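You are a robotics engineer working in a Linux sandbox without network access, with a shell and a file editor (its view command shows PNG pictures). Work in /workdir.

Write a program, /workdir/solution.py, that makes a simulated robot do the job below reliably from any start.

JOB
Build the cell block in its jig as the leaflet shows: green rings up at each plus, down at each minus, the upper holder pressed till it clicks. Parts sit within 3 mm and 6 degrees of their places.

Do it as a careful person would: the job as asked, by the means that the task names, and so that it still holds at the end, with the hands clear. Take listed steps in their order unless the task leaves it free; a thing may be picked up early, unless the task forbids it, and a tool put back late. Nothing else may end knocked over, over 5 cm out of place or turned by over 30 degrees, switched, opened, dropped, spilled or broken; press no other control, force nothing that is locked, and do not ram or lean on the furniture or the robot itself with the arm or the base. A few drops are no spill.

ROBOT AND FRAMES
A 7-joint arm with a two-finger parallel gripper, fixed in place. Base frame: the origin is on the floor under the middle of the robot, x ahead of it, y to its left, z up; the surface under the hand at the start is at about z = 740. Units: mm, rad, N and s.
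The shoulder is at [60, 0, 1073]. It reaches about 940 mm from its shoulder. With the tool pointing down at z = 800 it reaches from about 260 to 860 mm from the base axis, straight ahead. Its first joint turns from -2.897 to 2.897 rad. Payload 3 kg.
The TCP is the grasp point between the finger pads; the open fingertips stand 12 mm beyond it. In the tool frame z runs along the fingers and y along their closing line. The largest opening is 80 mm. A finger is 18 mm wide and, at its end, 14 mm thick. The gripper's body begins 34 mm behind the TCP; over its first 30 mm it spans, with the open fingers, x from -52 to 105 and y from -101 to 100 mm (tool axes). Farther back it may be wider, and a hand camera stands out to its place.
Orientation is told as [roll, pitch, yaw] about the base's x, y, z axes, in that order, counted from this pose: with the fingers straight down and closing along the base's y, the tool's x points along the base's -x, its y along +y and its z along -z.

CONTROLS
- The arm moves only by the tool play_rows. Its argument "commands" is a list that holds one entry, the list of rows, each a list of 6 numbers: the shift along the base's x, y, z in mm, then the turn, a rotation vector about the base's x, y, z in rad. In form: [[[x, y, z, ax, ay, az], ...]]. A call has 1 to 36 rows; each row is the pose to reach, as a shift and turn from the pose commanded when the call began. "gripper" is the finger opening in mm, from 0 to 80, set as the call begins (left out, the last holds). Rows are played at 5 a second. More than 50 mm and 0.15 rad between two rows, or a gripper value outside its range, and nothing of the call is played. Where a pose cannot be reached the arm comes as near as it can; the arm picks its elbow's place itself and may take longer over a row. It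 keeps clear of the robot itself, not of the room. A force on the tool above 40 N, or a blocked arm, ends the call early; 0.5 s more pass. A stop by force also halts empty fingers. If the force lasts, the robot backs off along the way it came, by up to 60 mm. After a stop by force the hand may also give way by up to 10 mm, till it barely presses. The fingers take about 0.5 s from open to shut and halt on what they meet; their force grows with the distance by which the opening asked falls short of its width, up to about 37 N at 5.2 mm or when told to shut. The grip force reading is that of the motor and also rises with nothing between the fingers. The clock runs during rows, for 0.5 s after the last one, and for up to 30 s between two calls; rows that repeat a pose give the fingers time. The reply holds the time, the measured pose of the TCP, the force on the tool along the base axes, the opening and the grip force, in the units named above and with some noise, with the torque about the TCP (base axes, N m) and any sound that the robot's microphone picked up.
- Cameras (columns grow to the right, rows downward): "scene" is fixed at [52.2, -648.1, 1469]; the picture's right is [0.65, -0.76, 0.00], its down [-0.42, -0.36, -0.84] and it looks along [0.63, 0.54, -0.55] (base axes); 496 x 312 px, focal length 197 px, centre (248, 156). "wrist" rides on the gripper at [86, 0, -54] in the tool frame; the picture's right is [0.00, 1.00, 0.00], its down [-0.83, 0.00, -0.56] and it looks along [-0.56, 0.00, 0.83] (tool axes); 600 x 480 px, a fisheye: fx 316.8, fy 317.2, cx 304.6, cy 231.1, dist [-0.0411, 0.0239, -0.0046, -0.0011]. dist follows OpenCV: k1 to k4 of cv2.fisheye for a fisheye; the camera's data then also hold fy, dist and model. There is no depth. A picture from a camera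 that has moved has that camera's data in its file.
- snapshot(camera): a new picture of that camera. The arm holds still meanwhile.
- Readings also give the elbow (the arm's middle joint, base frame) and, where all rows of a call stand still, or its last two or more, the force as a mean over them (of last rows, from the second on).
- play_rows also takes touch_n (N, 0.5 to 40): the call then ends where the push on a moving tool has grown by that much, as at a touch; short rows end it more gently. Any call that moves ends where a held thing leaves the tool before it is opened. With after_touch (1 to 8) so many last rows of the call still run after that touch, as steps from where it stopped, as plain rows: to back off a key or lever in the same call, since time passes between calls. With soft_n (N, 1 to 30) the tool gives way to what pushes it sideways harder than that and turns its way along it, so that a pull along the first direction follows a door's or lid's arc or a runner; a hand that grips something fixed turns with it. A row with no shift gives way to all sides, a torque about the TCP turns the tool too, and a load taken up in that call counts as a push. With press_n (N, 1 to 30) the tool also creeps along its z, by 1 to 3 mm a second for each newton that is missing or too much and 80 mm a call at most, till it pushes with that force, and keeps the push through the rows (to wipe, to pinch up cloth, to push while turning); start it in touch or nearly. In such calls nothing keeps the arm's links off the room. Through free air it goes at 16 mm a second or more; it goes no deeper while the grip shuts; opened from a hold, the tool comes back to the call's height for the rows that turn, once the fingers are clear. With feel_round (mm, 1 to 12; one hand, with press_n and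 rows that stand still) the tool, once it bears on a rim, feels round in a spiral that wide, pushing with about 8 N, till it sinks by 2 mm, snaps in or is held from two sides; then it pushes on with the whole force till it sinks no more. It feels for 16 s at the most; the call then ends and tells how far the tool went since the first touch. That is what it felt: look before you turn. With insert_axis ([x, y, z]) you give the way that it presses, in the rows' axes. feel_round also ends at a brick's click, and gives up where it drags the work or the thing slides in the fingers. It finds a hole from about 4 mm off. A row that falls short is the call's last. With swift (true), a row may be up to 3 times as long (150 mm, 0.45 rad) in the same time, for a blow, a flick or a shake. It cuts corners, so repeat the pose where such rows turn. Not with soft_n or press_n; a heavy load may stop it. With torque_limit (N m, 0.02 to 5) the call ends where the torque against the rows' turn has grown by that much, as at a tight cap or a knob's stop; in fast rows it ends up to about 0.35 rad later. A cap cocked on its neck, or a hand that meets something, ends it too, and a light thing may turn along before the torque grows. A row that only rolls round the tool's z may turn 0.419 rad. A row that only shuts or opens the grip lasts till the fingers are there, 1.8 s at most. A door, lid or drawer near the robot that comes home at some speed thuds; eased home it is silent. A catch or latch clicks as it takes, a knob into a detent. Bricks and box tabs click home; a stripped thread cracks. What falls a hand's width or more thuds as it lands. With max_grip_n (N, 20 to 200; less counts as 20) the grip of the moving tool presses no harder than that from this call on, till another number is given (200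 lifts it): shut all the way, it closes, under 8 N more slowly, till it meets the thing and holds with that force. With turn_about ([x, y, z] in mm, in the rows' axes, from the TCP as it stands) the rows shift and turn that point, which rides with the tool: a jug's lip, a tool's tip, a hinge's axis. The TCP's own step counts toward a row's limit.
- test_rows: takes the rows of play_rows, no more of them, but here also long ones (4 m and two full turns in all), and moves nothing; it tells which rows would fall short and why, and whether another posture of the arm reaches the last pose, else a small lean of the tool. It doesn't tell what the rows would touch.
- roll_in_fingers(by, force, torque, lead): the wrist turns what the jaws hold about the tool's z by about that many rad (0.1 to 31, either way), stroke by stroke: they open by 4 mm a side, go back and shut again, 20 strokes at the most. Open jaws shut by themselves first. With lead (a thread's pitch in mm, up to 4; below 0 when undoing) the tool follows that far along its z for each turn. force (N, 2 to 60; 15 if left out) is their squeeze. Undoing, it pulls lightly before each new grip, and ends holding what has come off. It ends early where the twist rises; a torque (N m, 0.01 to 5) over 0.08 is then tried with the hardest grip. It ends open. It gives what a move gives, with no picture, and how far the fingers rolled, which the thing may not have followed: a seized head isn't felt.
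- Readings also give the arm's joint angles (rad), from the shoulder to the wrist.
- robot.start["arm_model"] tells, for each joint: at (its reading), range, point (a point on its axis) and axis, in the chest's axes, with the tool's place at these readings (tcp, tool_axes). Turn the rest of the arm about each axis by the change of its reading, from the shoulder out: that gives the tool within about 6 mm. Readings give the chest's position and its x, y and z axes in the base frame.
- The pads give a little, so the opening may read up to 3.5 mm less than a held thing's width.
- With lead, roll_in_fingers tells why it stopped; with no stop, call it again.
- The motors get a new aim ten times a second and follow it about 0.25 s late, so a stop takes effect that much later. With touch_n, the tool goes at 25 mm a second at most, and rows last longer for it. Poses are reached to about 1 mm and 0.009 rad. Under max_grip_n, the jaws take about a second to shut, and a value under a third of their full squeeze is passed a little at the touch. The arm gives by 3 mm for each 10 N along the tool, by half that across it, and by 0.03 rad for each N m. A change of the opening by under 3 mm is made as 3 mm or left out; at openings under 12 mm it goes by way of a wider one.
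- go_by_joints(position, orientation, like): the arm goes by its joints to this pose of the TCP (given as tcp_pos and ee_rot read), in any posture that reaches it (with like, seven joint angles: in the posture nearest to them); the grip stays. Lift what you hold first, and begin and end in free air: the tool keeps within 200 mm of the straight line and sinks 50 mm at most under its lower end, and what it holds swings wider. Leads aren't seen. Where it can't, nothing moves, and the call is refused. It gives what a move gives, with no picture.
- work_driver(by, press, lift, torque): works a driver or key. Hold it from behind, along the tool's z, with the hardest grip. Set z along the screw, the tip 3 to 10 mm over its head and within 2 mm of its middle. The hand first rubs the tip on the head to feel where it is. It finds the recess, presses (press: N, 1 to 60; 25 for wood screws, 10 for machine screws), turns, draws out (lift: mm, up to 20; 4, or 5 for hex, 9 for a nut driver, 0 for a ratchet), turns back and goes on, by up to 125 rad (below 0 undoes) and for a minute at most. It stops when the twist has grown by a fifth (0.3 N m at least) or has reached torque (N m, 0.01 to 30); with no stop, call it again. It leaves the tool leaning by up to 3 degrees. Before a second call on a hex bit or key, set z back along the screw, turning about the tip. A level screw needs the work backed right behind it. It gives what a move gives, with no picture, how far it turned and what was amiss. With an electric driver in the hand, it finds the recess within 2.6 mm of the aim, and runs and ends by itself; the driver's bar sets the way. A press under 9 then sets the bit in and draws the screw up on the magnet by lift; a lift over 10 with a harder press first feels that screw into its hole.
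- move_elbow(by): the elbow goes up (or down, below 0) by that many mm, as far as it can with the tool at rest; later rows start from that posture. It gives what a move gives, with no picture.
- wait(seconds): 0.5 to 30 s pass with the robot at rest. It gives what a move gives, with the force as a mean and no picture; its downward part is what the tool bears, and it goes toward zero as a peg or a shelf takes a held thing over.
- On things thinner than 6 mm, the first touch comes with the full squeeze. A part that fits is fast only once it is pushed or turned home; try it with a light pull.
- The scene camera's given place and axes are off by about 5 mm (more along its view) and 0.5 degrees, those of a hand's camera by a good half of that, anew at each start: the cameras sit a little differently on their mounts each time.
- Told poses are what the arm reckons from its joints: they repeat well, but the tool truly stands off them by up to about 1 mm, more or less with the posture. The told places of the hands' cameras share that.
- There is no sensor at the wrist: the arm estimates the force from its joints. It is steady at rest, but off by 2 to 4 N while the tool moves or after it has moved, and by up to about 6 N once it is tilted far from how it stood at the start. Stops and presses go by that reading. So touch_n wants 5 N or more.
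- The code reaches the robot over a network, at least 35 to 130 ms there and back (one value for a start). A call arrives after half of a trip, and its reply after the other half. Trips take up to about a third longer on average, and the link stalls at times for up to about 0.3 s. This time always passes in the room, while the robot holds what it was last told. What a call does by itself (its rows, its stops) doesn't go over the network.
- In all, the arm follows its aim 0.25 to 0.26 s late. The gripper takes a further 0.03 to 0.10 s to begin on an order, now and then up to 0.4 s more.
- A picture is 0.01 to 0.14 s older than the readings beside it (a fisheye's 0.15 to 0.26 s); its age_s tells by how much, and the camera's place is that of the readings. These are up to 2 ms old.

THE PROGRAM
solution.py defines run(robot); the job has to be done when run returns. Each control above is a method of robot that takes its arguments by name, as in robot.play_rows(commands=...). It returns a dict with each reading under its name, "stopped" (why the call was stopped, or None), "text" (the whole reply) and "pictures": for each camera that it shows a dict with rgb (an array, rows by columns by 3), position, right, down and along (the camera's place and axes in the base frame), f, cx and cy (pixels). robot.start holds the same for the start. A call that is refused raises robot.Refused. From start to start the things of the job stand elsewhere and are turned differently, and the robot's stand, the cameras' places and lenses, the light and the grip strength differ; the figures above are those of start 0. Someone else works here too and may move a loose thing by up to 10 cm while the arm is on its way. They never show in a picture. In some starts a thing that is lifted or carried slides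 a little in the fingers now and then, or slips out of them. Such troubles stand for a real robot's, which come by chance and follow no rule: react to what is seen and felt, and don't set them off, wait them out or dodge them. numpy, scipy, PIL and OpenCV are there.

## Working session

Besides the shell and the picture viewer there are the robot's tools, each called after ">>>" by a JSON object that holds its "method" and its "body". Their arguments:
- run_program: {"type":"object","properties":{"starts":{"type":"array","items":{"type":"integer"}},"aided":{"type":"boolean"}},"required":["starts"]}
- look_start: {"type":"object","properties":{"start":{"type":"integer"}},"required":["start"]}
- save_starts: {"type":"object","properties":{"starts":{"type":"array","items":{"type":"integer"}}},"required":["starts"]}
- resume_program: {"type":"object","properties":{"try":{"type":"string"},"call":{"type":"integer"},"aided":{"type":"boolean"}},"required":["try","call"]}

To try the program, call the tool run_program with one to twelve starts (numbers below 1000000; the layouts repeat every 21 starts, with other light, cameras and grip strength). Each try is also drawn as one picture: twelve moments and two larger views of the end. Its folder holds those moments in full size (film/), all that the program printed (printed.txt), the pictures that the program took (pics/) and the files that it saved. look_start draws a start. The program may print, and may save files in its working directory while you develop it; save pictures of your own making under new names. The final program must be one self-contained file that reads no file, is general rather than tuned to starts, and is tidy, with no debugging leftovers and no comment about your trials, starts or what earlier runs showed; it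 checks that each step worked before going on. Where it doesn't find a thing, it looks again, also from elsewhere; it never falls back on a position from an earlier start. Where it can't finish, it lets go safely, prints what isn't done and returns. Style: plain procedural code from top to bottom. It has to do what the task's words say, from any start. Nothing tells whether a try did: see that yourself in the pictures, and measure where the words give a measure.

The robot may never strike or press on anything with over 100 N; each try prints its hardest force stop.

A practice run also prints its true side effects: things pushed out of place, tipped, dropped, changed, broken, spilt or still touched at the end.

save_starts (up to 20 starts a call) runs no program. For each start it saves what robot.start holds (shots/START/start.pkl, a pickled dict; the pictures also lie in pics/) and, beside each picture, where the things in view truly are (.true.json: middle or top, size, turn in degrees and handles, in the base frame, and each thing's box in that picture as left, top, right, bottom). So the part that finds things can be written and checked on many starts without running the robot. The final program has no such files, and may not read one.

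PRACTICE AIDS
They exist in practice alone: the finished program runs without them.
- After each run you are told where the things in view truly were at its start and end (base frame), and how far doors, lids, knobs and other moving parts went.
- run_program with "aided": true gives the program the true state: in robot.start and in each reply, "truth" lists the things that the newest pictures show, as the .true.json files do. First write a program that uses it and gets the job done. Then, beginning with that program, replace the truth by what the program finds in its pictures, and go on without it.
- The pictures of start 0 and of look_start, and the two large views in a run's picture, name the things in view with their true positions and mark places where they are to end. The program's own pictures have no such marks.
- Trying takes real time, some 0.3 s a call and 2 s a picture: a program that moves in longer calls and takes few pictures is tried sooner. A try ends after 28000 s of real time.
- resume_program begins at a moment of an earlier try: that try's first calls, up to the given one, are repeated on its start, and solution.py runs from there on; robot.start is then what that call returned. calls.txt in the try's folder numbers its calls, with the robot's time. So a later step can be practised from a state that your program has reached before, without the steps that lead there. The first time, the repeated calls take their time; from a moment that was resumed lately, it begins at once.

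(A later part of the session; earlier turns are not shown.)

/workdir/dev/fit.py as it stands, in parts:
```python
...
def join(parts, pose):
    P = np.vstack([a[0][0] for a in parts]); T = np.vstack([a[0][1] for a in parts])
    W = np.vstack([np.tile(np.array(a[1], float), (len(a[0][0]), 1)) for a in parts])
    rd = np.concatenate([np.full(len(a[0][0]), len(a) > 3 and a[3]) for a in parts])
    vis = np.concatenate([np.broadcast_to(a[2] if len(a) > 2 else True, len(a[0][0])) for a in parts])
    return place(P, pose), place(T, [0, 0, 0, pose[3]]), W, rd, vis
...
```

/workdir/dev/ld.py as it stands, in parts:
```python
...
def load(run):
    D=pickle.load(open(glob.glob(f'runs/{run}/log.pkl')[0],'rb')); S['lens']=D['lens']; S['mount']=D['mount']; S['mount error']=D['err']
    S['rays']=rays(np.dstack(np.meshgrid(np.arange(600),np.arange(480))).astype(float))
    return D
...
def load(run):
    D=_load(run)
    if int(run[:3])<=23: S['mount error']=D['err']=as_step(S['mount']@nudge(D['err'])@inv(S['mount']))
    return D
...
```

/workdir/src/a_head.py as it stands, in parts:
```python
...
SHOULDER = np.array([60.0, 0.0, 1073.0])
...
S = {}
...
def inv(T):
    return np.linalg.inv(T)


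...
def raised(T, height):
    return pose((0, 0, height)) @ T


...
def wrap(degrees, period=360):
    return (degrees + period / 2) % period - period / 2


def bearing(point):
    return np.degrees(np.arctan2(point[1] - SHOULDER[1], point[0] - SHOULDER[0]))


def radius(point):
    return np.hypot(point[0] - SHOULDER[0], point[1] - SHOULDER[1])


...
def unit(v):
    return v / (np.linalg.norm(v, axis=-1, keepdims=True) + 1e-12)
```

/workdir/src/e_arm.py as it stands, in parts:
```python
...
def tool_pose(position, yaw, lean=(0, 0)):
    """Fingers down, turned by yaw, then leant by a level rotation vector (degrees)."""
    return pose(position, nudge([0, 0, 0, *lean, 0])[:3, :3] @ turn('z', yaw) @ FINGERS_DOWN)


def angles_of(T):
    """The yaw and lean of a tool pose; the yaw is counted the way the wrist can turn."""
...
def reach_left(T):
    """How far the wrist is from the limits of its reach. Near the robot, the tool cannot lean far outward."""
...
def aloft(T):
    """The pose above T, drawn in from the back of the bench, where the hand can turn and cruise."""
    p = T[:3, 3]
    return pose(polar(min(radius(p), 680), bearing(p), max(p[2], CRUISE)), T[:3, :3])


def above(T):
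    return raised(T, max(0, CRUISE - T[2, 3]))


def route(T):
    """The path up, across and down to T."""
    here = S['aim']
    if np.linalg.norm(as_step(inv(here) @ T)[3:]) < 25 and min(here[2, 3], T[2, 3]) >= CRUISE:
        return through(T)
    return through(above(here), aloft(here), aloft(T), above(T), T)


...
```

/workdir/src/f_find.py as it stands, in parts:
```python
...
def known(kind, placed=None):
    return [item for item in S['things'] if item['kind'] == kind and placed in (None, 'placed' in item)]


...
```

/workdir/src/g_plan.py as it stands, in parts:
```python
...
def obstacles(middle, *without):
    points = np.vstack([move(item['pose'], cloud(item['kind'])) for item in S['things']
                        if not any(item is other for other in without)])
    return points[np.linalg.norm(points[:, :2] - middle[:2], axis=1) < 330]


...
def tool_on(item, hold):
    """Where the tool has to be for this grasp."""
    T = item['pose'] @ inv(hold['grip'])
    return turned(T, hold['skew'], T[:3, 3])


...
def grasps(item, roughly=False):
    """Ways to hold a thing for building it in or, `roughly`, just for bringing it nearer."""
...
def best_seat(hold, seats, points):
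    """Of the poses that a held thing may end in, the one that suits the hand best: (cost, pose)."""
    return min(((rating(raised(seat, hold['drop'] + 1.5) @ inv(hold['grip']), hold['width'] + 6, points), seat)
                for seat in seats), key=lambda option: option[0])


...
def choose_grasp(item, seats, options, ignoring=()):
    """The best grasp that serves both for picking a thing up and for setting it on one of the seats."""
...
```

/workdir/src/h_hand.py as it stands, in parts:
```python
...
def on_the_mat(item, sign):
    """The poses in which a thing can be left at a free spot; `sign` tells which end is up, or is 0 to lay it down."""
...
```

```bash
cd /workdir; cut -c1-190 runs/035_start54/full.txt | head -90; tail -30 runs/035_start54/calls.txt | cut -c1-200
```

```text
[504 p-1] CHECKPOINT 
[504 p-1] STEP minus cell in the near row, column 4
[504 p-1] nearer cell [341.71 390.21 749.76] [183.97   2.56 -36.91] [0. 0. 0.] [516.11 389.83 775.  ]
[507 p0] locate cell [ 0.93  0.26 -0.38] 0.61
[509 p1] locate cell [-1.07 -0.28  0.01] 0.98
[509 p1] locate cell [-0.02  0.09  0.39] 0.75
[516 p1] pick cell [-0.54  0.2  -0.01 -0.14 -0.22 -0.04] width 19.8 41.8
[520 p2] grip [-0.4   0.41  0.    0.74 -0.27 -1.1 ] [0.92, 0.8, 0.74, 0.27, 0.31, 0.32, 0.17, 0.74, 0.74, 0.74, 0.74]
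[523 p2] landed [-0.23  0.61  0.    0.02 -0.18 -0.14] [-2.0, -0.8, 7.1]
[525 p2] PART cell [516.11 389.83 775.  ] [75. -0.  0.] [ -0.    0.  -38.5]
[527 p3] locate cell [ 0.3  -1.24  0.2 ] 0.89
[529 p4] locate cell [-0.21 -0.22 -0.36] 0.86
[529 p4] locate cell [ 0.14  0.3  -0.36] 0.88
[533 p4] pick cell [-0.34  0.03 -0.62  0.23  0.06 -0.  ] width 19.8 42.1
[535 p4] >> stopped in row 3: the held thing left the tool; the commande {} [516.8, 388.3, 916.4]
minus cell in the near row, column 4: the cell slipped out of the fingers
[540 p4] straight [0.67, -0.197, 0.033, 2.433, 0.012, 0.906, -0.01] [ 0.12 -0.03  0.3 ]
[564 p16] stray [ 802.24 -286.8   765.  ] [806.23 -287.09 750.39 yaw -11.17 tilt -12.49 -55.91] [(np.float64(0.53), np.float64(0.0)), (np.float64(0.7), np.float64(1.0)), (np.float64(0.5), np
[570 p19] propped cell [586.15 402.96 749.28 yaw -78.36 tilt -55.81 -12.94] 0.3617021276595745 0.7913669064748201
[570 p19] stray [592.24 401.2  765.  ] [586.15 402.96 749.28 yaw -78.36 tilt -55.81 -12.94] [(np.float64(0.57), np.float64(0.0)), (np.float64(0.79), np.float64(1.0)), (np.float64(0.57), np.f
[570 p19] CHECKPOINT stock
[570 p19] STEP minus cell in the near row, column 4
[570 p19] nearer cell [586.15 402.96 749.28] [13.05 -0.    0.  ] [0. 0. 0.] [516.11 389.83 750.28]
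[572 p20] locate cell [-0.15 -0.02 -0.44] 0.93
[574 p21] locate cell [0.7  0.22 0.37] 0.58
[574 p21] locate cell [-0.56 -0.17  0.75] 0.72
[577 p21] pick cell [ 0.31  0.18 -0.34 -0.11  0.11 -0.12] width 19.8 41.3
[580 p22] grip [ 0.69  0.11 -0.47 -0.03  0.73 -0.09] [0.73, 0.73, 0.67, 0.68, 0.55, -0.07, -0.12, 0.68, 0.67, 0.66, -0.12]
[587 p22] landed [-0.89  0.16 -0.23 -0.03  0.32 -0.38] [0.6, -1.5, 7.0]
[589 p22] nearer cell [516.11 389.83 750.28] [ 75.   -35.74   9.58] [0. 0. 0.] [516.11 389.83 775.  ]
[591 p23] locate cell [ 1.31 -0.01 -1.61] 0.72
[593 p24] locate cell [-0.55  0.67  0.45] 0.97
[593 p24] locate cell [0.18 0.02 0.4 ] 0.74
[600 p24] pick cell [ 0.54 -0.51 -0.15  0.03  0.01 -0.04] width 19.8 42.2
[603 p25] grip [ 0.42  0.24  0.61 -0.38 -0.88  0.81] [0.84, 0.87, 0.81, 0.73, 0.31, 0.3, 0.28, 0.21, 0.77, 0.78, 0.8]
[606 p25] landed [-22.59  -1.09 -18.55  -0.47  -0.05  -0.19] [0.4, 0.1, 0.2]
[608 p25] PART cell [516.11 389.83 775.  ] [60. -0. -0.] [ -0.    0.  -38.5]
[610 p26] locate cell [0. 0. 0.] 0.0
minus cell in the near row, column 4: the cell is not where it was
[637 p38] stray [ 802.24 -288.8   765.  ] [806.15 -287.02 750.44 yaw -7.73 tilt -12.38 -55.94] [(np.float64(0.5), np.float64(0.0)), (np.float64(0.7), np.float64(1.0)), (np.float64(0.48), np.
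[643 p41] stray [482.24 353.2  765.  ] [481.12 354.14 749.54 yaw 111.59 tilt 41.92 39.04] [(np.float64(0.43), np.float64(0.0)), (np.float64(0.75), np.float64(1.0)), (np.float64(0.45), np.flo
[643 p41] CHECKPOINT stock
[643 p41] STEP minus cell in the near row, column 4
[645 p41] straight [0.649, -0.197, 0.063, 2.431, 0.021, 0.908, -0.012] [ 0.48 -0.09 -0.1 ]
[645 p41] nearer cell [481.12 354.14 749.54] [222.96  25.21 -27.08] [0. 0. 0.] [516.11 389.83 775.  ]
[650 p41] straight [0.616, -0.197, 0.063, 2.433, 0.019, 0.906, -0.019] [-0.09  0.48  0.3 ]
minus cell in the near row, column 4: the arm stopped: out of reach
[658 p41] straight [0.672, -0.199, 0.007, 2.435, 0.0, 0.906, 0.002] [ 0.25 -0.54  0.1 ]
[682 p53] stray [ 802.24 -286.8   765.  ] [805.96 -287.12 751.23 yaw -34.38 tilt -12.54 -55.89] [(np.float64(0.7), np.float64(1.0)), (np.float64(0.53), np.float64(0.0)), (np.float64(0.68), n
[688 p56] stray [484.24 353.2  765.  ] [480.92 354.10 749.64 yaw 25.85 tilt 42.00 38.98] [(np.float64(0.75), np.float64(1.0)), (np.float64(0.46), np.float64(0.0)), (np.float64(0.76), np.floa
[688 p56] CHECKPOINT stock
[688 p56] STEP minus cell in the near row, column 4
[688 p56] nearer cell [480.92 354.1  749.64] [222.87  25.17 -27.12] [0. 0. 0.] [516.11 389.83 775.  ]
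[692 p56] straight [0.661, -0.194, 0.021, 2.429, 0.0, 0.911, 0.0] [ 0.26  0.01 -0.2 ]
minus cell in the near row, column 4: the arm stopped: out of reach
[700 p56] straight [0.684, -0.197, -0.003, 2.431, 0.005, 0.909, -0.01] [-0.18 -0.26  0.2 ]
[724 p68] stray [ 802.24 -286.8   765.  ] [806.20 -287.01 750.50 yaw -99.70 tilt -12.41 -55.93] [(np.float64(0.69), np.float64(1.0)), (np.float64(0.52), np.float64(0.0)), (np.float64(0.69), 
[730 p71] stray [482.24 353.2  765.  ] [480.85 353.94 749.91 yaw 44.61 tilt 41.97 39.00] [(np.float64(0.73), np.float64(1.0)), (np.float64(0.41), np.float64(0.0)), (np.float64(0.75), np.floa
[730 p71] CHECKPOINT stock
[730 p71] STEP minus cell in the near row, column 4
[730 p71] nearer cell [480.85 353.94 749.91] [207.9   17.31 -32.7 ] [ -0.   0. -15.] [516.11 389.83 775.  ]
[732 p72] locate cell [ 0.44  0.23 -0.93] 0.89
[734 p73] locate cell [-0.39 -0.03  0.34] 0.91
[734 p73] locate cell [0.11 0.   0.04] 0.9
[741 p73] pick cell [-0.76 -0.1  -0.58 -0.13  0.01  0.17] width 19.6 42.0
[743 p73] >> stopped in row 10: the held thing left the tool; the command {'heard': 'thud'} [463.0, 337.8, 919.7]
minus cell in the near row, column 4: the cell slipped out of the fingers
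[748 p73] straight [0.67, -0.199, 0.026, 2.435, 0.012, 0.904, -0.005] [-0.13  0.4   0.3 ]
[772 p85] stray [422.24 339.2  765.  ] [421.82 342.05 749.49 yaw 21.42 tilt 54.91 16.35] [(np.float64(0.75), np.float64(1.0)), (np.float64(0.46), np.float64(0.0)), (np.float64(0.76), np.floa
[779 p88] stray [ 802.24 -286.8   765.  ] [806.21 -287.10 750.76 yaw -10.44 tilt -12.57 -55.89] [(np.float64(0.53), np.float64(0.0)), (np.float64(0.69), np.float64(1.0)), (np.float64(0.5), n
[779 p88] CHECKPOINT stock
[779 p88] STEP minus cell in the near row, column 4
[779 p88] nearer cell [421.82 342.05 749.49] [196.58  10.56 -35.46] [0. 0. 0.] [516.11 389.83 775.  ]
[782 p89] locate cell [ 0.17  0.06 -0.04] 0.57
[784 p90] locate cell [-0.65 -0.49 -0.13] 0.92
[784 p90] locate cell [-0.02  0.14  0.38] 0.69
[788 p90] pick cell [-0.04 -0.14  0.01 -0.07 -0.1  -0.06] width 19.8 41.5
Stopped: it found no way there; nothing moved. Not done: minus cell in the near row, column 4
[796 p90] END 1717.0
767 1638.5 s play_rows
768 1638.6 s snapshot
769 1642.4 s play_rows
770 1642.4 s snapshot
771 1646.4 s play_rows
772 1646.5 s snapshot
773 1653.2 s play_rows
774 1656.4 s play_rows
775 1656.5 s snapshot
776 1661.7 s play_rows
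777 1661.7 s snapshot
778 1666.9 s play_rows
779 1667.0 s snapshot
780 1681.2 s play_rows
781 1683.0 s play_rows
782 1683.1 s snapshot
783 1685.3 s play_rows
784 1685.4 s snapshot
785 1687.2 s play_rows
786 1688.4 s play_rows
787 1690.6 s play_rows
788 1692.2 s play_rows
789 1693.9 s play_rows
790 1698.1 s play_rows
791 1701.7 s play_rows
792 1702.9 s play_rows
793 1711.6 s play_rows
794 1713.0 s play_rows
795 1715.8 s play_rows
796 1717.0 s play_rows
```

```bash
cd /workdir; python - <<'E'
import pickle,pprint
d=pickle.load(open('shots/0/start.pkl','rb'))
pprint.pprint(d['arm_model'],width=170,compact=True); print(d['text'][:900])
E
ls runs/035_start54 | head -20; head -3 runs/035_start54/calls.txt; grep -n "test_rows" -r dev/*.py | head
```

```text
{'at': [0.77615, -0.2803, 0.00663, 2.46807, 0.00227, 0.95382, 0.78138],
 'axis': [[0.0, 0.0, 1.0], [-0.7005, 0.7136, 0.0], [-0.1975, -0.1938, 0.961], [-0.7051, 0.7091, -0.0018], [0.5792, 0.5744, -0.5785], [-0.7041, 0.7101, 0.0],
          [0.0, 0.0, -1.0]],
 'point': [[60.0, 0.0, 0.0], [60.0, 0.0, 0.0], [-2.4, -61.3, 303.7], [53.8, -5.3, 326.5], [310.0, 249.0, 171.6], [310.0, 249.0, 171.6], [372.4, 310.9, 64.6]],
 'range': [[-2.86234, 2.86234], [-1.72788, 1.72788], [-2.86234, 2.86234], [0.10472, 3.03687], [-2.86234, 2.86234], [-0.57596, 3.12414], [-3.64774, 2.07694]],
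 'slides': [False, False, False, False, False, False, False],
 'tcp': [372.4, 310.9, -35.4],
 'tool_axes': [[-1.0, 0.0001, 0.0], [0.0001, 1.0, 0.0], [0.0, 0.0, -1.0]]}
t: 0.0
tcp_pos: [372.5, 310.8, 1037.5]
ee_rot: [0.0, 0.0, 0.0]
contact_force: [0.0, 0.0, 0.0]
torque: [0.0, 0.0, 0.0]
opening: 80.1
gripper_force: 0.1
joint angles: [0.777, -0.281, 0.007, 2.468, 0.002, 0.955, 0.782]
elbow: [54.0, -4.9, 1399.1]
chest position: [-0.1, -0.1, 1073.0]
chest axes: [[1.0, 0.0, 0.0], [0.0, 1.0, 0.0], [0.0, 0.0, 1.0]]
calls.txt
film
film.png
full.txt
log.pkl
pics
printed.txt
solution.py
state_504.pkl
state_570.pkl
state_643.pkl
state_688.pkl
state_730.pkl
state_779.pkl
1 13.6 s play_rows
2 13.7 s snapshot
3 18.3 s play_rows
dev/hook.py:16:        if k not in ('play_rows','snapshot','wait','go_by_joints','move_elbow','test_rows'): return f
dev/m_reach.py:13:        try: rep=robot.test_rows(commands=[rows]); out.append((T,path,{a:b for a,b in rep.items() if a!='pictures'}))
```

```bash
cd /workdir; cat dev/m_reach.py; cat > dev/t75.py <<'E'
exec(open('dev/ld.py').read())
import zlib
def debug(*a): pass
def wrist_joints(T):
    z = T[:3, 2]
    flange = T[:3, 3] - 207 * z - SHOULDER
    forearm = unit(flange * (1,1,0))
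    for _ in range(6):
        across = unit(forearm - (forearm @ z) * z)
        wrist = flange - 88 * across
        d = np.linalg.norm(wrist)
        pitch = np.arcsin(wrist[2]/d) - np.arccos(min(1,(d*d + 392.8**2 - 326.6**2)/(2*392.8*d))) - np.radians(12.1)
        out = unit(wrist * (1,1,0))
        forearm = np.cos(pitch) * out + (0,0,np.sin(pitch))
    side=np.cross((0,0,1),out); under=np.cross(side,forearm)
    return np.r_[d,np.degrees([np.arctan2(z@side,z@under),np.arccos(forearm@z),np.arctan2(-across @ T[:3,1], -across @ T[:3,0])])]
if __name__=='__main__':
  print(wrist_joints(tool_pose((372.5,310.8,1037.5),0)),np.degrees([.002,.955,.782]))
  print(wrist_joints(tool_pose((579,459.5,760),0)),np.degrees([.459,.737,.464]))
  D=load('035_start54')
  for c,pos in ((504,(341,390)),(570,(586,403)),(643,(481,354)),(730,(481,354)),(779,(422,342))):
    S.update(pickle.loads(zlib.decompress(open(f'runs/035_start54/state_{c}.pkl','rb').read())))
    it=min(known('cell'),key=lambda t:np.linalg.norm(t['pose'][:2,3]-pos))
    if c==570: it['pose']=[T for T in on_the_mat(it,0) if -T[:2, 2] @ unit(T[:2, 3] - SHOULDER[:2]) > 0.3][0]; it['pose']=min(on_the_mat(it,0),key=lambda T:np.linalg.norm(T[:3,2]-(-.26,-.97,0)))
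    seats=on_the_mat(it,-1); h=choose_grasp(it,seats,grasps(it,True)); T=tool_on(it,h); U=best_seat(h,seats,obstacles(seats[0][:3,3],it))[1]@inv(h['grip'])
    print(c,T[:3,3],angles_of(T),'->',U[:3,3],angles_of(U))
    S['aim']=T; P=route(raised(U,40))+[U]
    for X in [T]+P[::4]+[U]: print('    ',X[:3,3].round(),angles_of(X).round(),wrist_joints(X).round(),round(reach_left(X)))
E
python dev/t75.py
```

```text
def run(robot):
    S.update(robot=robot, held=None, heard=set()); note(robot.start); S['aim']=S['tool']
    glide(tool_pose(polar(560,10,930),40))
    rng=np.random.default_rng(1); out=[]
    for k in range(420):
        r=rng.uniform(330,760); z=rng.choice([760,810,850]); lean=rng.uniform(15,55) if k<340 else rng.uniform(55,78); d=rng.uniform(0,360)
        if k>=340: r=rng.uniform(500,680); z=850
        T=tool_pose(polar(r,10,z),10+rng.uniform(-105,195),lean*np.array([np.cos(np.radians(d)),np.sin(np.radians(d))]))
        path=[S['aim']]
        for U in (aloft(T),above(T),T): path+=leg(path[-1],U,34)
        path=path[1:]; idx=np.unique(np.linspace(0,len(path)-1,min(36,len(path))).astype(int)); path=[path[i] for i in idx]
        rows=[[float(x) for x in np.r_[U[:3,3]-S['aim'][:3,3],Rotation.from_matrix(U[:3,:3]@S['aim'][:3,:3].T).as_rotvec()]] for U in path]
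        try: rep=robot.test_rows(commands=[rows]); out.append((T,path,{a:b for a,b in rep.items() if a!='pictures'}))
        except robot.Refused as e: out.append((T,path,{'text':'REFUSED '+str(e)}))
    pickle.dump(out,open('reach.pkl','wb')); print(out[0][2])
[392.22   0.    54.66 -44.84] [ 0.11 54.72 44.81]
[614.4    0.    39.7  -41.52] [26.3  42.23 26.59]
504 [311.78 388.13 756.99] [183.97   2.56 -36.91] -> [514.24 382.84 805.  ] [ 75.    51.19 -13.72]
     [312. 388. 757.] [184.   3. -37.] [ 410. -102.   31.   25.] 180
     [312. 388. 781.] [184.   3. -37.] [399. -98.  31.  29.] 180
     [312. 388. 920.] [184.   3. -37.] [353. -73.  32.  59.] 180
     [326. 388. 920.] [176.   6. -35.] [355. -77.  26.  49.] 156
     [351. 387. 920.] [163.  12. -32.] [371. -82.  16.  27.] 106
     [384. 386. 920.] [145.  20. -29.] [454. -46.  10. -51.] 63
     [423. 385. 920.] [124.  29. -24.] [ 476.   29.    6. -104.] 42
     [459. 384. 920.] [105.  38. -20.] [ 460.  100.   11. -170.] 46
     [488. 384. 920.] [ 89.  45. -17.] [447. 111.  21. 154.] 59
     [510. 383. 920.] [ 78.  50. -14.] [454. 108.  29. 139.] 73
     [514. 383. 866.] [ 75.  51. -14.] [466. 114.  33. 144.] 76
     [514. 383. 805.] [ 75.  51. -14.] [482. 121.  36. 152.] 76
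     [514. 383. 805.] [ 75.  51. -14.] [482. 121.  36. 152.] 76
570 [523.87 418.8  757.52] [ 75.   -35.74   9.58] -> [512.86 383.36 805.  ] [ 63.29  47.34 -23.82]
     [524. 419. 758.] [ 75. -36.  10.] [668. -16.  83.  21.] 52
     [524. 419. 781.] [ 75. -36.  10.] [664. -16.  85.  21.] 56
     [524. 419. 920.] [ 75. -36.  10.] [662. -16.  96.  24.] 58
     [522. 414. 920.] [ 74. -25.   5.] [618. -14.  79.  22.] 102
     [520. 405. 920.] [71. -4. -3.] [529.  -7.  46.  23.] 190
     [516. 394. 920.] [ 67.  22. -14.] [452.  32.  11.  61.] 254
     [514. 386. 920.] [ 64.  41. -21.] [478. 107.  15. 138.] 73
     [513. 383. 899.] [ 63.  47. -24.] [463. 129.  24. 147.] 11
     [513. 383. 845.] [ 63.  47. -24.] [472. 135.  28. 154.] 11
     [513. 383. 805.] [ 63.  47. -24.] [481. 139.  31. 159.] 11
643 [459.17 333.7  757.32] [222.96  25.21 -27.08] -> [513.91 382.93 805.13] [ 72.32  49.5  -15.77]
     [459. 334. 757.] [223.  25. -27.] [476. 173.  14.  -4.] 42
     [459. 334. 781.] [223.  25. -27.] [471. 173.  11.  -5.] 42
     [459. 334. 920.] [223.  25. -27.] [471.  21.   6.   1.] 42
     [463. 337. 920.] [213.  27. -26.] [474.  37.   7. -11.] 43
     [469. 342. 920.] [196.  30. -25.] [477.  55.   8. -37.] 45
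     [477. 350. 920.] [174.  33. -23.] [473.  76.   9. -77.] 48
     [487. 358. 920.] [148.  37. -21.] [ 456.  102.   12. -131.] 53
     [496. 367. 920.] [121.  42. -19.] [ 449.  110.   18. -169.] 58
     [504. 374. 920.] [ 99.  45. -18.] [451. 110.  22. 165.] 63
     [510. 380. 920.] [ 82.  48. -17.] [454. 110.  26. 147.] 66
     [514. 383. 920.] [ 72.  49. -16.] [457. 110.  28. 136.] 67
     [514. 383. 845.] [ 72.  49. -16.] [472. 120.  31. 147.] 67
     [514. 383. 805.] [ 72.  49. -16.] [482. 124.  33. 152.] 67
730 [458.87 333.52 757.14] [207.9   17.31 -32.7 ] -> [514.24 382.84 805.  ] [ 75.    51.19 -13.72]
     [459. 334. 757.] [208.  17. -33.] [ 470. -155.   15.   15.] 52
     [459. 334. 781.] [208.  17. -33.] [ 465. -152.   13.   18.] 52
     [459. 334. 920.] [208.  17. -33.] [468. -50.   9.   9.] 52
     [463. 337. 920.] [199.  20. -31.] [475. -39.   8. -11.] 51
     [469. 343. 920.] [183.  24. -29.] [482.  -7.   6. -36.] 50
     [478. 350. 920.] [163.  29. -26.] [488.  48.   7. -66.] 52
     [488. 359. 920.] [138.  35. -23.] [ 475.   86.   10. -125.] 57
     [498. 368. 920.] [115.  41. -19.] [ 452.  108.   17. -176.] 64
     [506. 375. 920.] [ 95.  46. -17.] [451. 109.  24. 159.] 70
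     [512. 381. 920.] [ 81.  50. -15.] [454. 108.  29. 143.] 75
     [514. 383. 899.] [ 75.  51. -14.] [459. 111.  32. 139.] 76
     [514. 383. 845.] [ 75.  51. -14.] [471. 117.  34. 147.] 76
     [514. 383. 805.] [ 75.  51. -14.] [482. 121.  36. 152.] 76
779 [393.06 333.49 756.73] [196.58  10.56 -35.46] -> [514.24 382.84 805.  ] [ 75.    51.19 -13.72]
     [393. 333. 757.] [197.  11. -35.] [ 418. -134.   24.   20.] 56
     [393. 333. 781.] [197.  11. -35.] [ 409. -131.   22.   23.] 56
     [393. 333. 920.] [197.  11. -35.] [367. -92.  15.  54.] 56
     [402. 337. 920.] [188.  13. -34.] [397. -81.  11.  27.] 47
     [417. 343. 920.] [173.  18. -31.] [445. -55.   9. -27.] 37
     [436. 351. 920.] [153.  25. -28.] [464.  -8.   5. -70.] 33
     [459. 361. 920.] [130.  33. -24.] [ 473.   73.    8. -113.] 38
     [481. 369. 920.] [108.  40. -20.] [ 447.  109.   15. -179.] 51
     [499. 377. 920.] [ 91.  46. -17.] [447. 110.  23. 154.] 64
     [511. 382. 920.] [ 78.  50. -14.] [454. 108.  30. 139.] 74
     [514. 383. 866.] [ 75.  51. -14.] [466. 114.  33. 144.] 76
     [514. 383. 805.] [ 75.  51. -14.] [482. 121.  36. 152.] 76
     [514. 383. 805.] [ 75.  51. -14.] [482. 121.  36. 152.] 76
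```

```bash
cd /workdir; ls runs/*/reach.pkl; cat dev/plan.py; cat > dev/t76.py <<'E'
__name__='x'
exec(open('dev/t75.py').read())
R=pickle.load(open(glob.glob('runs/*/reach.pkl')[0],'rb'))
import collections
print(collections.Counter(r[2]['text'][:50] for r in R).most_common(4))
print([r[2]['text'] for r in R if 'short' in r[2]['text']][:4])
E
python dev/t76.py
```

```text
runs/024_start0/reach.pkl
exec(open('/workdir/dev/ld.py').read())
import zlib,re
from scipy.spatial import cKDTree
def debug(*a): pass
def checkpoint(*a,**k): pass
LOGS=[]
def nop(*a,**k): pass
inspect_board=inspect_block=straighten_arm=lift=press_home=clear_hand=take_stock=nop
clicked=lambda: True
def drop(item):
    kind=item['kind']; p=item['pose'][:3,3].copy()
    for _ in range(300):
        q=p+(S['jig']['pose'][:3,3]-p)*rng.uniform(0,.35)*(rng.random()<.6)+np.r_[rng.normal(0,35,2),0]
        if kind=='cell': T=flat(*q[:2],750.3,rng.uniform(0,360))@pose(rotation=turn('y',90))
        elif kind=='board': T=flat(*q[:2],743.5,rng.uniform(0,360))@pose((0,33,0),turn('x',90))
        elif kind=='lower holder' and rng.random()<.6: T=flat(*q[:2],772.9,rng.uniform(0,360))@pose(rotation=turn('x',111))
        else: T=flat(*q[:2],740,rng.uniform(0,360))
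        O=obstacles(q,item)
        if cKDTree(O).query(move(T,cloud(kind)))[0].min()>5: item['pose']=T; LOGS.append(f'drop {kind} r{radius(q):.0f}'); return
def pick(item,hold):
    S['tried'].append(tool_on(item,hold))
    if rng.random()<P.get(item['kind'],PO) and 'dropped' not in item:
        item['dropped']=1; drop(item); raise Trouble('dropped')
    S['held']=item; item.update(hold=hold,grip=hold['grip'])
def land(item,seats,force=0):
    cost,seat=best_seat(dict(item['hold'],drop=0),seats,obstacles(seats[0][:3,3],item))
    assert cost<np.inf; item['pose']=seat; LOGS.append('land '+item['kind'])
def let_go(): S['held']=None
def take_by_its_faces(b): b['pose']=pose()
def regrip_board(b): b['hold']=grasps(thing('board',pose()))[0]; b['grip']=b['hold']['grip']
def insert(item,base,seats):
    cost,seat=best_seat(item['hold'],[base['pose']@s for s in seats],obstacles(base['pose'][:3,3],item))
    if cost==np.inf: LOGS.append('INF SEAT '+item['kind'])
    item['pose']=seat
def confirm(item,base): item['placed']=True
def first_state(r):
    f=sorted(glob.glob(r+'/state_*.pkl'),key=lambda f:int(re.findall(r'(\d+)\.pkl',f)[0]))[0]
    return pickle.loads(zlib.decompress(open(f,'rb').read()))
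def states():
    R={}
    for r in sorted(glob.glob('/workdir/runs/02[0-6]_*')+glob.glob('/workdir/runs/03[1-9]_*')):
        if glob.glob(r+'/state_[23][0-9].pkl') and os.path.exists(r+'/log.pkl') and len(first_state(r).get('steps',[]))==18: R[int(r.split('start')[1])%21]=r
    return R
if __name__=='__main__':
  PO=float(sys.argv[1]); P={'cell':float(sys.argv[2])}; seed=int(sys.argv[3]); par=int(sys.argv[4])
  R=states()
  for lay in sorted(R)[par::2]:
    r=R[lay]; load(r.split('/')[-1]); err=S['mount error']; S.update(first_state(r)); S['mount error']=err; S['tried']=[]; rng=np.random.default_rng(seed*100+lay); LOGS.clear(); t=time.time()
    res='ok'
    for st in S['steps']:
        for k in range(4):
            try: build_in(*st[1:]); break
            except Trouble as e:
                if str(e)!='dropped' and 'no board' not in str(e):
                    res=f'FAIL {st[0]}: {e}'; pickle.dump((r,{k:v for k,v in S.items() if k not in('rays','survey')},st),open(f'/tmp/fail_{lay}_{seed}.pkl','wb')); break
        if res!='ok': break
    print(lay,res,round(time.time()-t),'s', [l for l in LOGS if res!='ok' or not l.startswith('drop')][-6:] if PO==0 or res!='ok' else len(LOGS),flush=True)
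[('every row is in reach', 376), ('would fall short: row 16, 17, 18, 19, 20, 21, 22, ', 5), ('would fall short: row 17, 18, 19, 20, 21, 22 (row ', 2), ('would fall short: row 24, 25, 26, 27 (row 24: the ', 2)]
['would fall short: row 24, 25, 26, 27, 28, 29, 30, 31 (row 24: the arm is stretched; short by 6.0 mm and 0.07 rad; no clear posture reaches the last pose from here; it does with the tool turned by [0.157, -0.489, -0.105] rad about the base axes)', 'would fall short: row 11, 12, 13, 14, 15 (row 11: the arm is stretched; short by 8.0 mm and 0.052 rad; no clear posture reaches the last pose from here; it does with the tool turned by [-0.332, -0.401, 0.035] rad about the base axes)', 'would fall short: row 33 (row 33: joint 5, 7 at its end (1 is at the shoulder); short by 13.0 mm and 0.017 rad; no clear posture reaches the last pose from here; it does with the tool turned by [0.14, -0.175, 0.14] rad about the base axes)', 'would fall short: row 10, 11, 12, 13, 14, 15 (row 10: the arm is stretched; short by 3.0 mm and 0.017 rad; no clear posture reaches the last pose from here; it does with the tool turned by [0.105, -0.436, -0.262] rad about the base axes)']
```

```bash
cd /workdir; cat > dev/t76.py <<'E'
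__name__='x'
exec(open('dev/t75.py').read())
R=pickle.load(open(glob.glob('runs/*/reach.pkl')[0],'rb'))
import re
rows=[]
for T,path,rep in R:
    Q=np.array([wrist_joints(U) for U in path]); ok='in reach' in rep['text']
    if Q[:,0].max()>716: continue
    w=angles_of(T)[0]-bearing(T[:3,3]); q7=w+wrap(Q[-1,3]-w)
    rows.append((ok,Q[:,2].min(),abs(Q[:,1]).max(),q7,w,Q[:,0].min(),reach_left(T),re.findall(r'\(row \d+: ([^;]*)',rep['text'])))
for r in rows:
    if not r[0]: print(np.round(r[1:7]),r[7])
A=np.array([r[:7] for r in rows],float)
for lo,hi in ((0,10),(10,15),(15,20),(20,30),(30,180)):
    print('q6',lo,hi,[(f'{int(A[m,0].sum())}/{m.sum()}') for a,b in ((0,60),(60,90),(90,110),(110,140),(140,181)) for m in [(A[:,1]>=lo)&(A[:,1]<hi)&(A[:,2]>=a)&(A[:,2]<b)]])
m=(A[:,3]>209)|(A[:,3]<-119); print(np.round(A[m]))
E
python dev/t76.py
```

```text
[  2. 178. -46. 132. 406. -61.] ['joint 5, 7 at its end (1 is at the shoulder)']
[   8.  167. -175.   -4.  255. -255.] ["the arm would meet the robot's body"]
[   5.  175.  345.  170.  251. -233.] ["the arm would meet the robot's body"]
[   8.  173.  187.   11.  225. -286.] ['joint 4, 5 at its end (1 is at the shoulder)']
[   7.  171.  -66.  107.  251. -209.] ["the arm would meet the robot's body"]
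[ 13. 134. 289. 153. 219. -82.] ['joint 4, 7 at its end (1 is at the shoulder)']
[   7.  166. -171.   -6.  432. -184.] ['joint 5, 7 at its end (1 is at the shoulder)']
[   6.  171.  118.  -52.  422. -166.] ['joint 5 at its end (1 is at the shoulder)']
[   4.  175.  101.  -74.  373. -244.] ['joint 5 at its end (1 is at the shoulder)']
[   7.  167. -146.   20.  424. -166.] ['joint 5, 7 at its end (1 is at the shoulder)']
q6 0 10 ['9/9', '1/1', '1/1', '3/3', '12/21']
q6 10 15 ['9/9', '1/1', '1/1', '10/11', '8/8']
q6 15 20 ['5/5', '5/5', '5/5', '7/7', '0/0']
q6 20 30 ['7/7', '8/8', '14/14', '8/8', '0/0']
q6 30 180 ['201/201', '43/43', '11/11', '0/0', '0/0']
[[   1.   43.   55. -129.  -70.  429.  270.]
 [   1.   13.  135.  295.  158.  294.  -80.]
 [   1.    5.   19. -124.   53.  391.  172.]
 [   1.   40.   37.  221.  184.  409.  267.]
 [   1.   36.   71. -134.  -57.  276.  115.]
 [   1.   14.   78.  286.  177.  471.  137.]
 [   1.   37.   74. -164.  -95.  477.  183.]
 [   0.    8.  167. -175.   -4.  255. -255.]
 [   1.   29.  100. -180.  -70.  265.   85.]
 [   0.    5.  175.  345.  170.  251. -233.]
 [   1.    8.  164. -232.  -67.  346. -126.]
 [   1.   43.   47. -141.  -94.  461.  264.]
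 [   1.    9.  135.  313.  172.  460.  115.]
 [   1.   43.   27.  209.  185.  478.  166.]
 [   1.   37.   33. -121.  -93.  478.   79.]
 [   1.    3.  136. -185.  -11.  279.   85.]
 [   1.   28.   92.  250.  166.  475.  210.]
 [   1.    6.   67. -169.    3.  281.   14.]
 [   1.   19.  101.  214.  115.  351.  112.]
 [   1.    7.   22. -230.  -57.  368.  176.]
 [   1.   33.   84.  219.  136.  409.  244.]
 [   1.    1.  130.  268.  107.  320.  104.]
 [   1.   11.   47.  244.  156.  277.  131.]
 [   1.   44.   28.  219.  187.  462.  256.]
 [   1.   22.  114. -196.  -86.  465.  153.]
 [   1.   43.   50. -128.  -82.  476.  217.]
 [   1.    9.   22. -135.   -3.  314.  162.]
 [   1.   31.   93. -143.  -40.  257.   86.]
 [   1.   24.   73.  223.  153.  416.  261.]
 [   1.    6.   16. -125.  -33.  319.  183.]
 [   1.   35.   80.  256.  183.  477.  175.]
 [   1.   39.   54. -123.  -76.  478.  148.]
 [   1.   30.   53.  217.  166.  352.  205.]
 [   1.    5.  171. -190.  -19.  341.  -42.]
 [   1.   43.   61.  212.  155.  476.  204.]
 [   1.   17.  101. -138.  -35.  404.  163.]
 [   1.    7.  166. -133.   33.  403.  -89.]
 [   1.   34.   87.  230.  142.  390.  221.]
 [   1.    6.   29.  356.  182.  470.  190.]
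 [   1.   21.   75. -158.  -86.  444.  255.]
 [   1.   25.  111.  300.  192.  445.  157.]
 [   1.   13.  140. -232.  -88.  344.  -88.]
 [   1.   22.   97.  266.  172.  360.  141.]
 [   1.   19.  124.  224.  100.  363.   65.]
 [   1.    7.  166. -158.    8.  348. -159.]
 [   0.   13.  134.  289.  153.  219.  -82.]
 [   1.   11.  139. -151.  -16.  419.   42.]
 [   1.   42.   61. -126.  -74.  478.  137.]
 [   1.   33.   89.  237.  148.  415.  249.]
 [   1.    4.  175. -244.  -69.  405.  -43.]
 [   1.   21.  116.  233.  119.  419.   35.]
 [   1.   43.   64.  231.  189.  478.   74.]
 [   1.    8.  160.  267.  109.  413. -101.]
 [   1.   33.   93.  222.  130.  445.  228.]
 [   1.   42.   76. -124.  -56.  476.  181.]
 [   1.   15.  132.  269.  138.  383.  -71.]
 [   1.   41.   76. -162.  -93.  476.  201.]
 [   1.   44.   51. -127. -103.  480.   31.]
 [   1.   10.  154.  296.  143.  419. -134.]
 [   0.    7.  166. -171.   -6.  432. -184.]
 [   1.   11.  146. -146.   -3.  443.  -29.]
 [   1.   35.   90.  236.  144.  427.  250.]
 [   1.   39.   76. -154.  -78.  435.  271.]
 [   0.    7.  167. -146.   20.  424. -166.]]
```

```bash
cd /workdir; cat > dev/t77.py <<'E'
__name__='x'
exec(open('dev/t75.py').read())
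import re
def marg(T):
    d,q5,q6,q7=wrist_joints(T); return q6 if abs(q5)<90 else q6*abs(np.sin(np.radians(q5)))
out=[]
for f in sorted(glob.glob('runs/03[1-5]_*/full.txt')):
    L=open(f).read().split('\n')
    for i,l in enumerate(L):
        m=re.match(r'\[\d+ p-?\d+\] (nearer|PART) ([a-z ]+) \[([^\]]*)\] \[([^\]]*)\]',l)
        if not m: continue
        p=np.array(m.group(3).split(),float); a=np.array(m.group(4).split(),float)
        T=tool_pose(p+(0,0,{'cell':27 if p[2]>770 else 7,'lower holder':75,'board':67}.get(m.group(2),15)),a[0],a[1:])
        nxt=' '.join(L[i+1:i+12]); nxt=re.split(r'nearer|PART|CHECKPOINT',nxt)[0]
        w=a[0]-bearing(p); q7=w+wrap(wrist_joints(T)[3]-w)
        out.append((round(min(marg(T),marg(above(T)))),round(marg(aloft(T))),f[5:16],m.group(2),round(radius(p)),a.round(),wrist_joints(T).round()[:3],round(q7),'out of reach' in nxt))
print(len(out))
for o in sorted(out,key=lambda o:min(o[:2]))[:45]: print(*o)
print([o for o in out if o[-1] and min(o[:2])>20])
print([(o[7],o[-1]) for o in out if o[7]>190 or o[7]<-100])
E
python dev/t77.py
```

```text
590
1 8 035_start54 cell 550 [223.  25. -27.] [505. 173.  11.] 355 True
1 8 035_start54 cell 550 [223.  25. -27.] [505. 173.  11.] 355 True
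2 16 032_start72 cell 645 [218.  23. -29.] [599. -42.   2.] 356 True
3 16 032_start72 cell 645 [217.  22. -30.] [599. -60.   3.] 355 True
32 6 031_start46 cell 882 [210.  15. -26.] [716.  -4.  32.] 173 False
30 6 031_start47 cell 881 [210.  15. -26.] [713.  -2.  30.] 177 False
6 34 032_start56 plate 401 [43.  0.  0.] [332.   0.   6.] 36 False
6 10 035_start54 cell 550 [208.  17. -33.] [ 498. -151.   13.] 19 False
29 8 031_start44 cell 876 [225.  21. -21.] [709.   9.  29.] 195 False
8 35 031_start46 plate 424 [-12.   0.   0.] [354.   0.   8.] -11 False
8 35 032_start55 plate 426 [106.   0.   0.] [356.   0.   8.] 118 False
28 10 031_start45 cell 869 [  0.   0. -30.] [704.  14.  28.] 23 False
28 10 031_start53 cell 868 [225.  21. -21.] [704.  15.  28.] 206 False
10 35 032_start61 plate 446 [-67.   0.   0.] [375.   0.  10.] -42 False
10 35 032_start61 plate 448 [-57.   0.   0.] [377.   0.  10.] -34 False
27 10 032_start66 cell 868 [  0.   0. -30.] [703.  14.  27.] 23 False
10 22 032_start66 upper holder 561 [56. 12. -8.] [500.  13.  10.] 85 False
10 13 032_start72 cell 645 [201.  14. -34.] [586. -87.  10.] 24 False
28 11 032_start58 cell 866 [195.   8. -29.] [703. -17.  28.] 151 False
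12 36 031_start44 plate 464 [94.  0.  0.] [392.   0.  12.] 112 False
30 13 031_start43 cell 877 [ 92.   7. -32.] [711.  22.  30.] 116 False
13 36 032_start63 cell 470 [ 9. -0.  0.] [398.   0.  13.] 13 False
30 13 032_start64 cell 877 [ 92.   7. -32.] [711.  22.  30.] 116 False
14 37 031_start43 plate 479 [-48.   0.   0.] [407.   0.  14.] -17 False
14 37 031_start47 plate 483 [-80.   0.   0.] [410.   0.  14.] -56 False
30 14 031_start48 plate 864 [147. -16. -25.] [713. -21.  30.] 144 False
14 37 032_start64 plate 479 [-48.   0.   0.] [406.   0.  14.] -17 False
14 14 035_start54 cell 498 [197.  11. -35.] [ 442. -133.   22.] 22 False
26 15 031_start45 plate 870 [122. -31. -20.] [714. -35.  26.] 128 False
15 37 031_start51 plate 485 [45.  0.  0.] [413.   0.  15.] 61 False
15 37 031_start53 plate 485 [75.  0.  0.] [412.   0.  15.] 89 False
25 15 032_start66 plate 868 [122. -31. -20.] [712. -36.  25.] 126 False
16 35 032_start55 cell 440 [60.  0.  0.] [358.   0.  16.] 25 False
16 35 032_start57 cell 440 [15.  0. -0.] [358.   0.  16.] 26 False
17 35 031_start49 cell 444 [60.  0.  0.] [362.   0.  17.] 36 False
17 38 032_start57 plate 506 [20.  0.  0.] [433.   0.  17.] 72 False
17 38 032_start59 cell 507 [69.  0.  0.] [433.   0.  17.] 21 False
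18 39 031_start42 plate 515 [-50.   0.   0.] [441.   0.  18.] -31 False
39 18 031_start49 cell 862 [210.  11. -19.] [711.  -1.  39.] 179 False
18 39 031_start52 plate 516 [-16.   0.   0.] [442.   0.  18.] 27 False
18 39 031_start53 plate 516 [69.  0.  0.] [442.   0.  18.] 101 False
34 18 032_start55 cell 847 [210.  11. -19.] [697.   2.  34.] 184 False
18 39 032_start60 plate 516 [113.   0.   0.] [442.   0.  18.] 118 False
18 39 032_start63 plate 516 [-51.   0.   0.] [442.   0.  18.] -32 False
18 19 032_start64 cell 612 [133. -27. -25.] [ 532. -104.   19.] 42 False
[(27, 42, '032_start54', 'cell', 560, array([90.,  0.,  0.]), array([476.,   0.,  27.]), 43, True)]
[(195, False), (206, False), (-102, False), (356, True), (355, True), (355, True), (355, True)]
```

```bash
cd /workdir; grep -h "\] landed" runs/03*/full.txt | sed 's/.*landed \[//; s/\].*//' | awk '{d=sqrt($1*$1+$2*$2+$3*$3); if (d>4) print d, $0}' | sort -n | tail -30; cat > solution.py <<'E'
import numpy as np
def run(robot):
    r=robot.start
    print(r['tcp_pos'],r['ee_rot'],r['joint angles'],r['elbow'])
    az=0.68
    for rad,z in ((460,1020),(560,1020),(560,1150),(460,1200),(640,1000)):
        p=[60+rad*np.cos(az),rad*np.sin(az),z]
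        try:
            r=robot.go_by_joints(position=[float(x) for x in p],orientation=[0,0,az],like=[az,-0.3,0,2.55,0,0.9,0])
            print(rad,z,r['tcp_pos'],r['ee_rot'],r['joint angles'],r['stopped']); break
        except robot.Refused as e: print(rad,z,'refused',e)
E
```

```text
6.52599 -0.28 -0.51 -6.5  -0.11 -0.21 -0.  
6.60513 -0.55 -0.54 -6.56  0.11 -0.24  0.  
6.63266 -0.23 -0.88 -6.57 -0.   -0.12 -0.  
6.90088 -0.72 -0.21 -6.86 -0.12 -0.1  -0.29
7.33475 -0.53 -0.9  -7.26 -0.12  0.17  0.17
7.40357 -1.12 -0.84 -7.27  0.23 -0.17  0.21
7.73477 -0.64 -0.53 -7.69  0.   -0.18  0.11
7.76237 -0.44 -0.68 -7.72 -0.   -0.45  0.23
7.78883 -0.15 -0.52 -7.77 -0.11  0.01  0.1 
7.93204 -0.24 -0.54 -7.91 -0.11 -0.03  0.11
8.67226 -1.29 -0.52 -8.56 -0.06  0.13 -0.  
26.1559  -1.68  -0.31 -26.1   -0.16   0.    -0.19
26.5181  -1.16  -0.38 -26.49   0.16   0.51  -0.06
29.2506 -22.59  -1.09 -18.55  -0.47  -0.05  -0.19
```

>>> {"method": "resume_program", "body": {"try": "035_start54", "call": 791}}

```text
start 54: the program ran to its end; ended at 1713 s after 1 calls; force stops 0; side effects: none; picture: runs/036_start54/film.png
truly, at the start (base frame, mm): black lower holder middle [744.0, 199.0, 776.0], turned 136.0 degrees; green sensing board middle [671.0, 534.0, 781.0], turned -30.0 degrees; banded cell middle [873.0, -192.0, 775.0], turned 40.0 degrees; banded cell middle [681.0, -211.0, 781.0], turned -31.0 degrees; banded cell middle [724.0, -260.0, 781.0], turned 110.0 degrees; banded cell middle [678.0, -256.0, 781.0], turned 63.0 degrees; banded cell middle [762.0, -88.0, 775.0], turned 153.0 degrees; banded cell middle [500.0, 363.0, 775.0], turned -57.0 degrees; banded cell middle [685.0, -165.0, 781.0], turned -125.0 degrees; banded cell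 middle [729.0, 338.0, 781.0], turned -177.0 degrees; banded cell middle [736.0, 384.0, 781.0], turned 89.0 degrees; banded cell middle [559.0, 443.0, 775.0], turned 1.0 degrees; banded cell middle [690.0, 391.0, 781.0], turned 42.0 degrees; tabbed nickel plate middle [547.0, -186.0, 750.0], turned 179.0 degrees; tabbed nickel plate middle [809.0, -295.0, 750.0], turned -23.0 degrees; tabbed nickel plate middle [541.0, -350.0, 750.0], turned -96.0 degrees
truly, at the end (base frame, mm): black lower holder middle [596.0, 99.0, 786.0], turned 90.0 degrees; green sensing board middle [671.0, 534.0, 781.0], turned -30.0 degrees; banded cell middle [613.0, 161.0, 787.0], turned 174.0 degrees; banded cell middle [578.0, 111.0, 787.0], turned -48.0 degrees; banded cell middle [805.0, -286.0, 752.0], turned 168.0 degrees; banded cell middle [614.0, 38.0, 787.0], turned 152.0 degrees; banded cell middle [613.0, 62.0, 787.0], turned -176.0 degrees; banded cell middle [578.0, 62.0, 787.0], turned -102.0 degrees; banded cell middle [578.0, 136.0, 787.0], turned -26.0 degrees; banded cell middle [613.0, 87.0, 787.0], turned -146.0 degrees; banded cell middle [613.0, 111.0, 787.0], turned 104.0 degrees; banded cell middle [578.0, 161.0, 787.0], turned -45.0 degrees; banded cell middle [535.0, 427.0, 750.0], turned -29.0 degrees; banded cell middle [613.0, 136.0, 787.0], turned 24.0 degrees; tabbed nickel plate middle [547.0, -186.0, 750.0], turned 179.0 degrees; tabbed nickel plate middle [820.0, -297.0, 750.0], turned -19.0 degrees
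[414.2, 333.7, 969.7] [-0.318, -0.155, 1.803] [-1.77, -0.251, 2.438, 2.04, -2.864, -0.567, 1.868] [140.1, 126.1, 1363.0]
460 1020 [417.8, 289.6, 1020.0] [-0.003, -0.003, 0.683] [0.641, -0.199, 0.042, 2.435, 0.005, 0.902, -0.005] None
```

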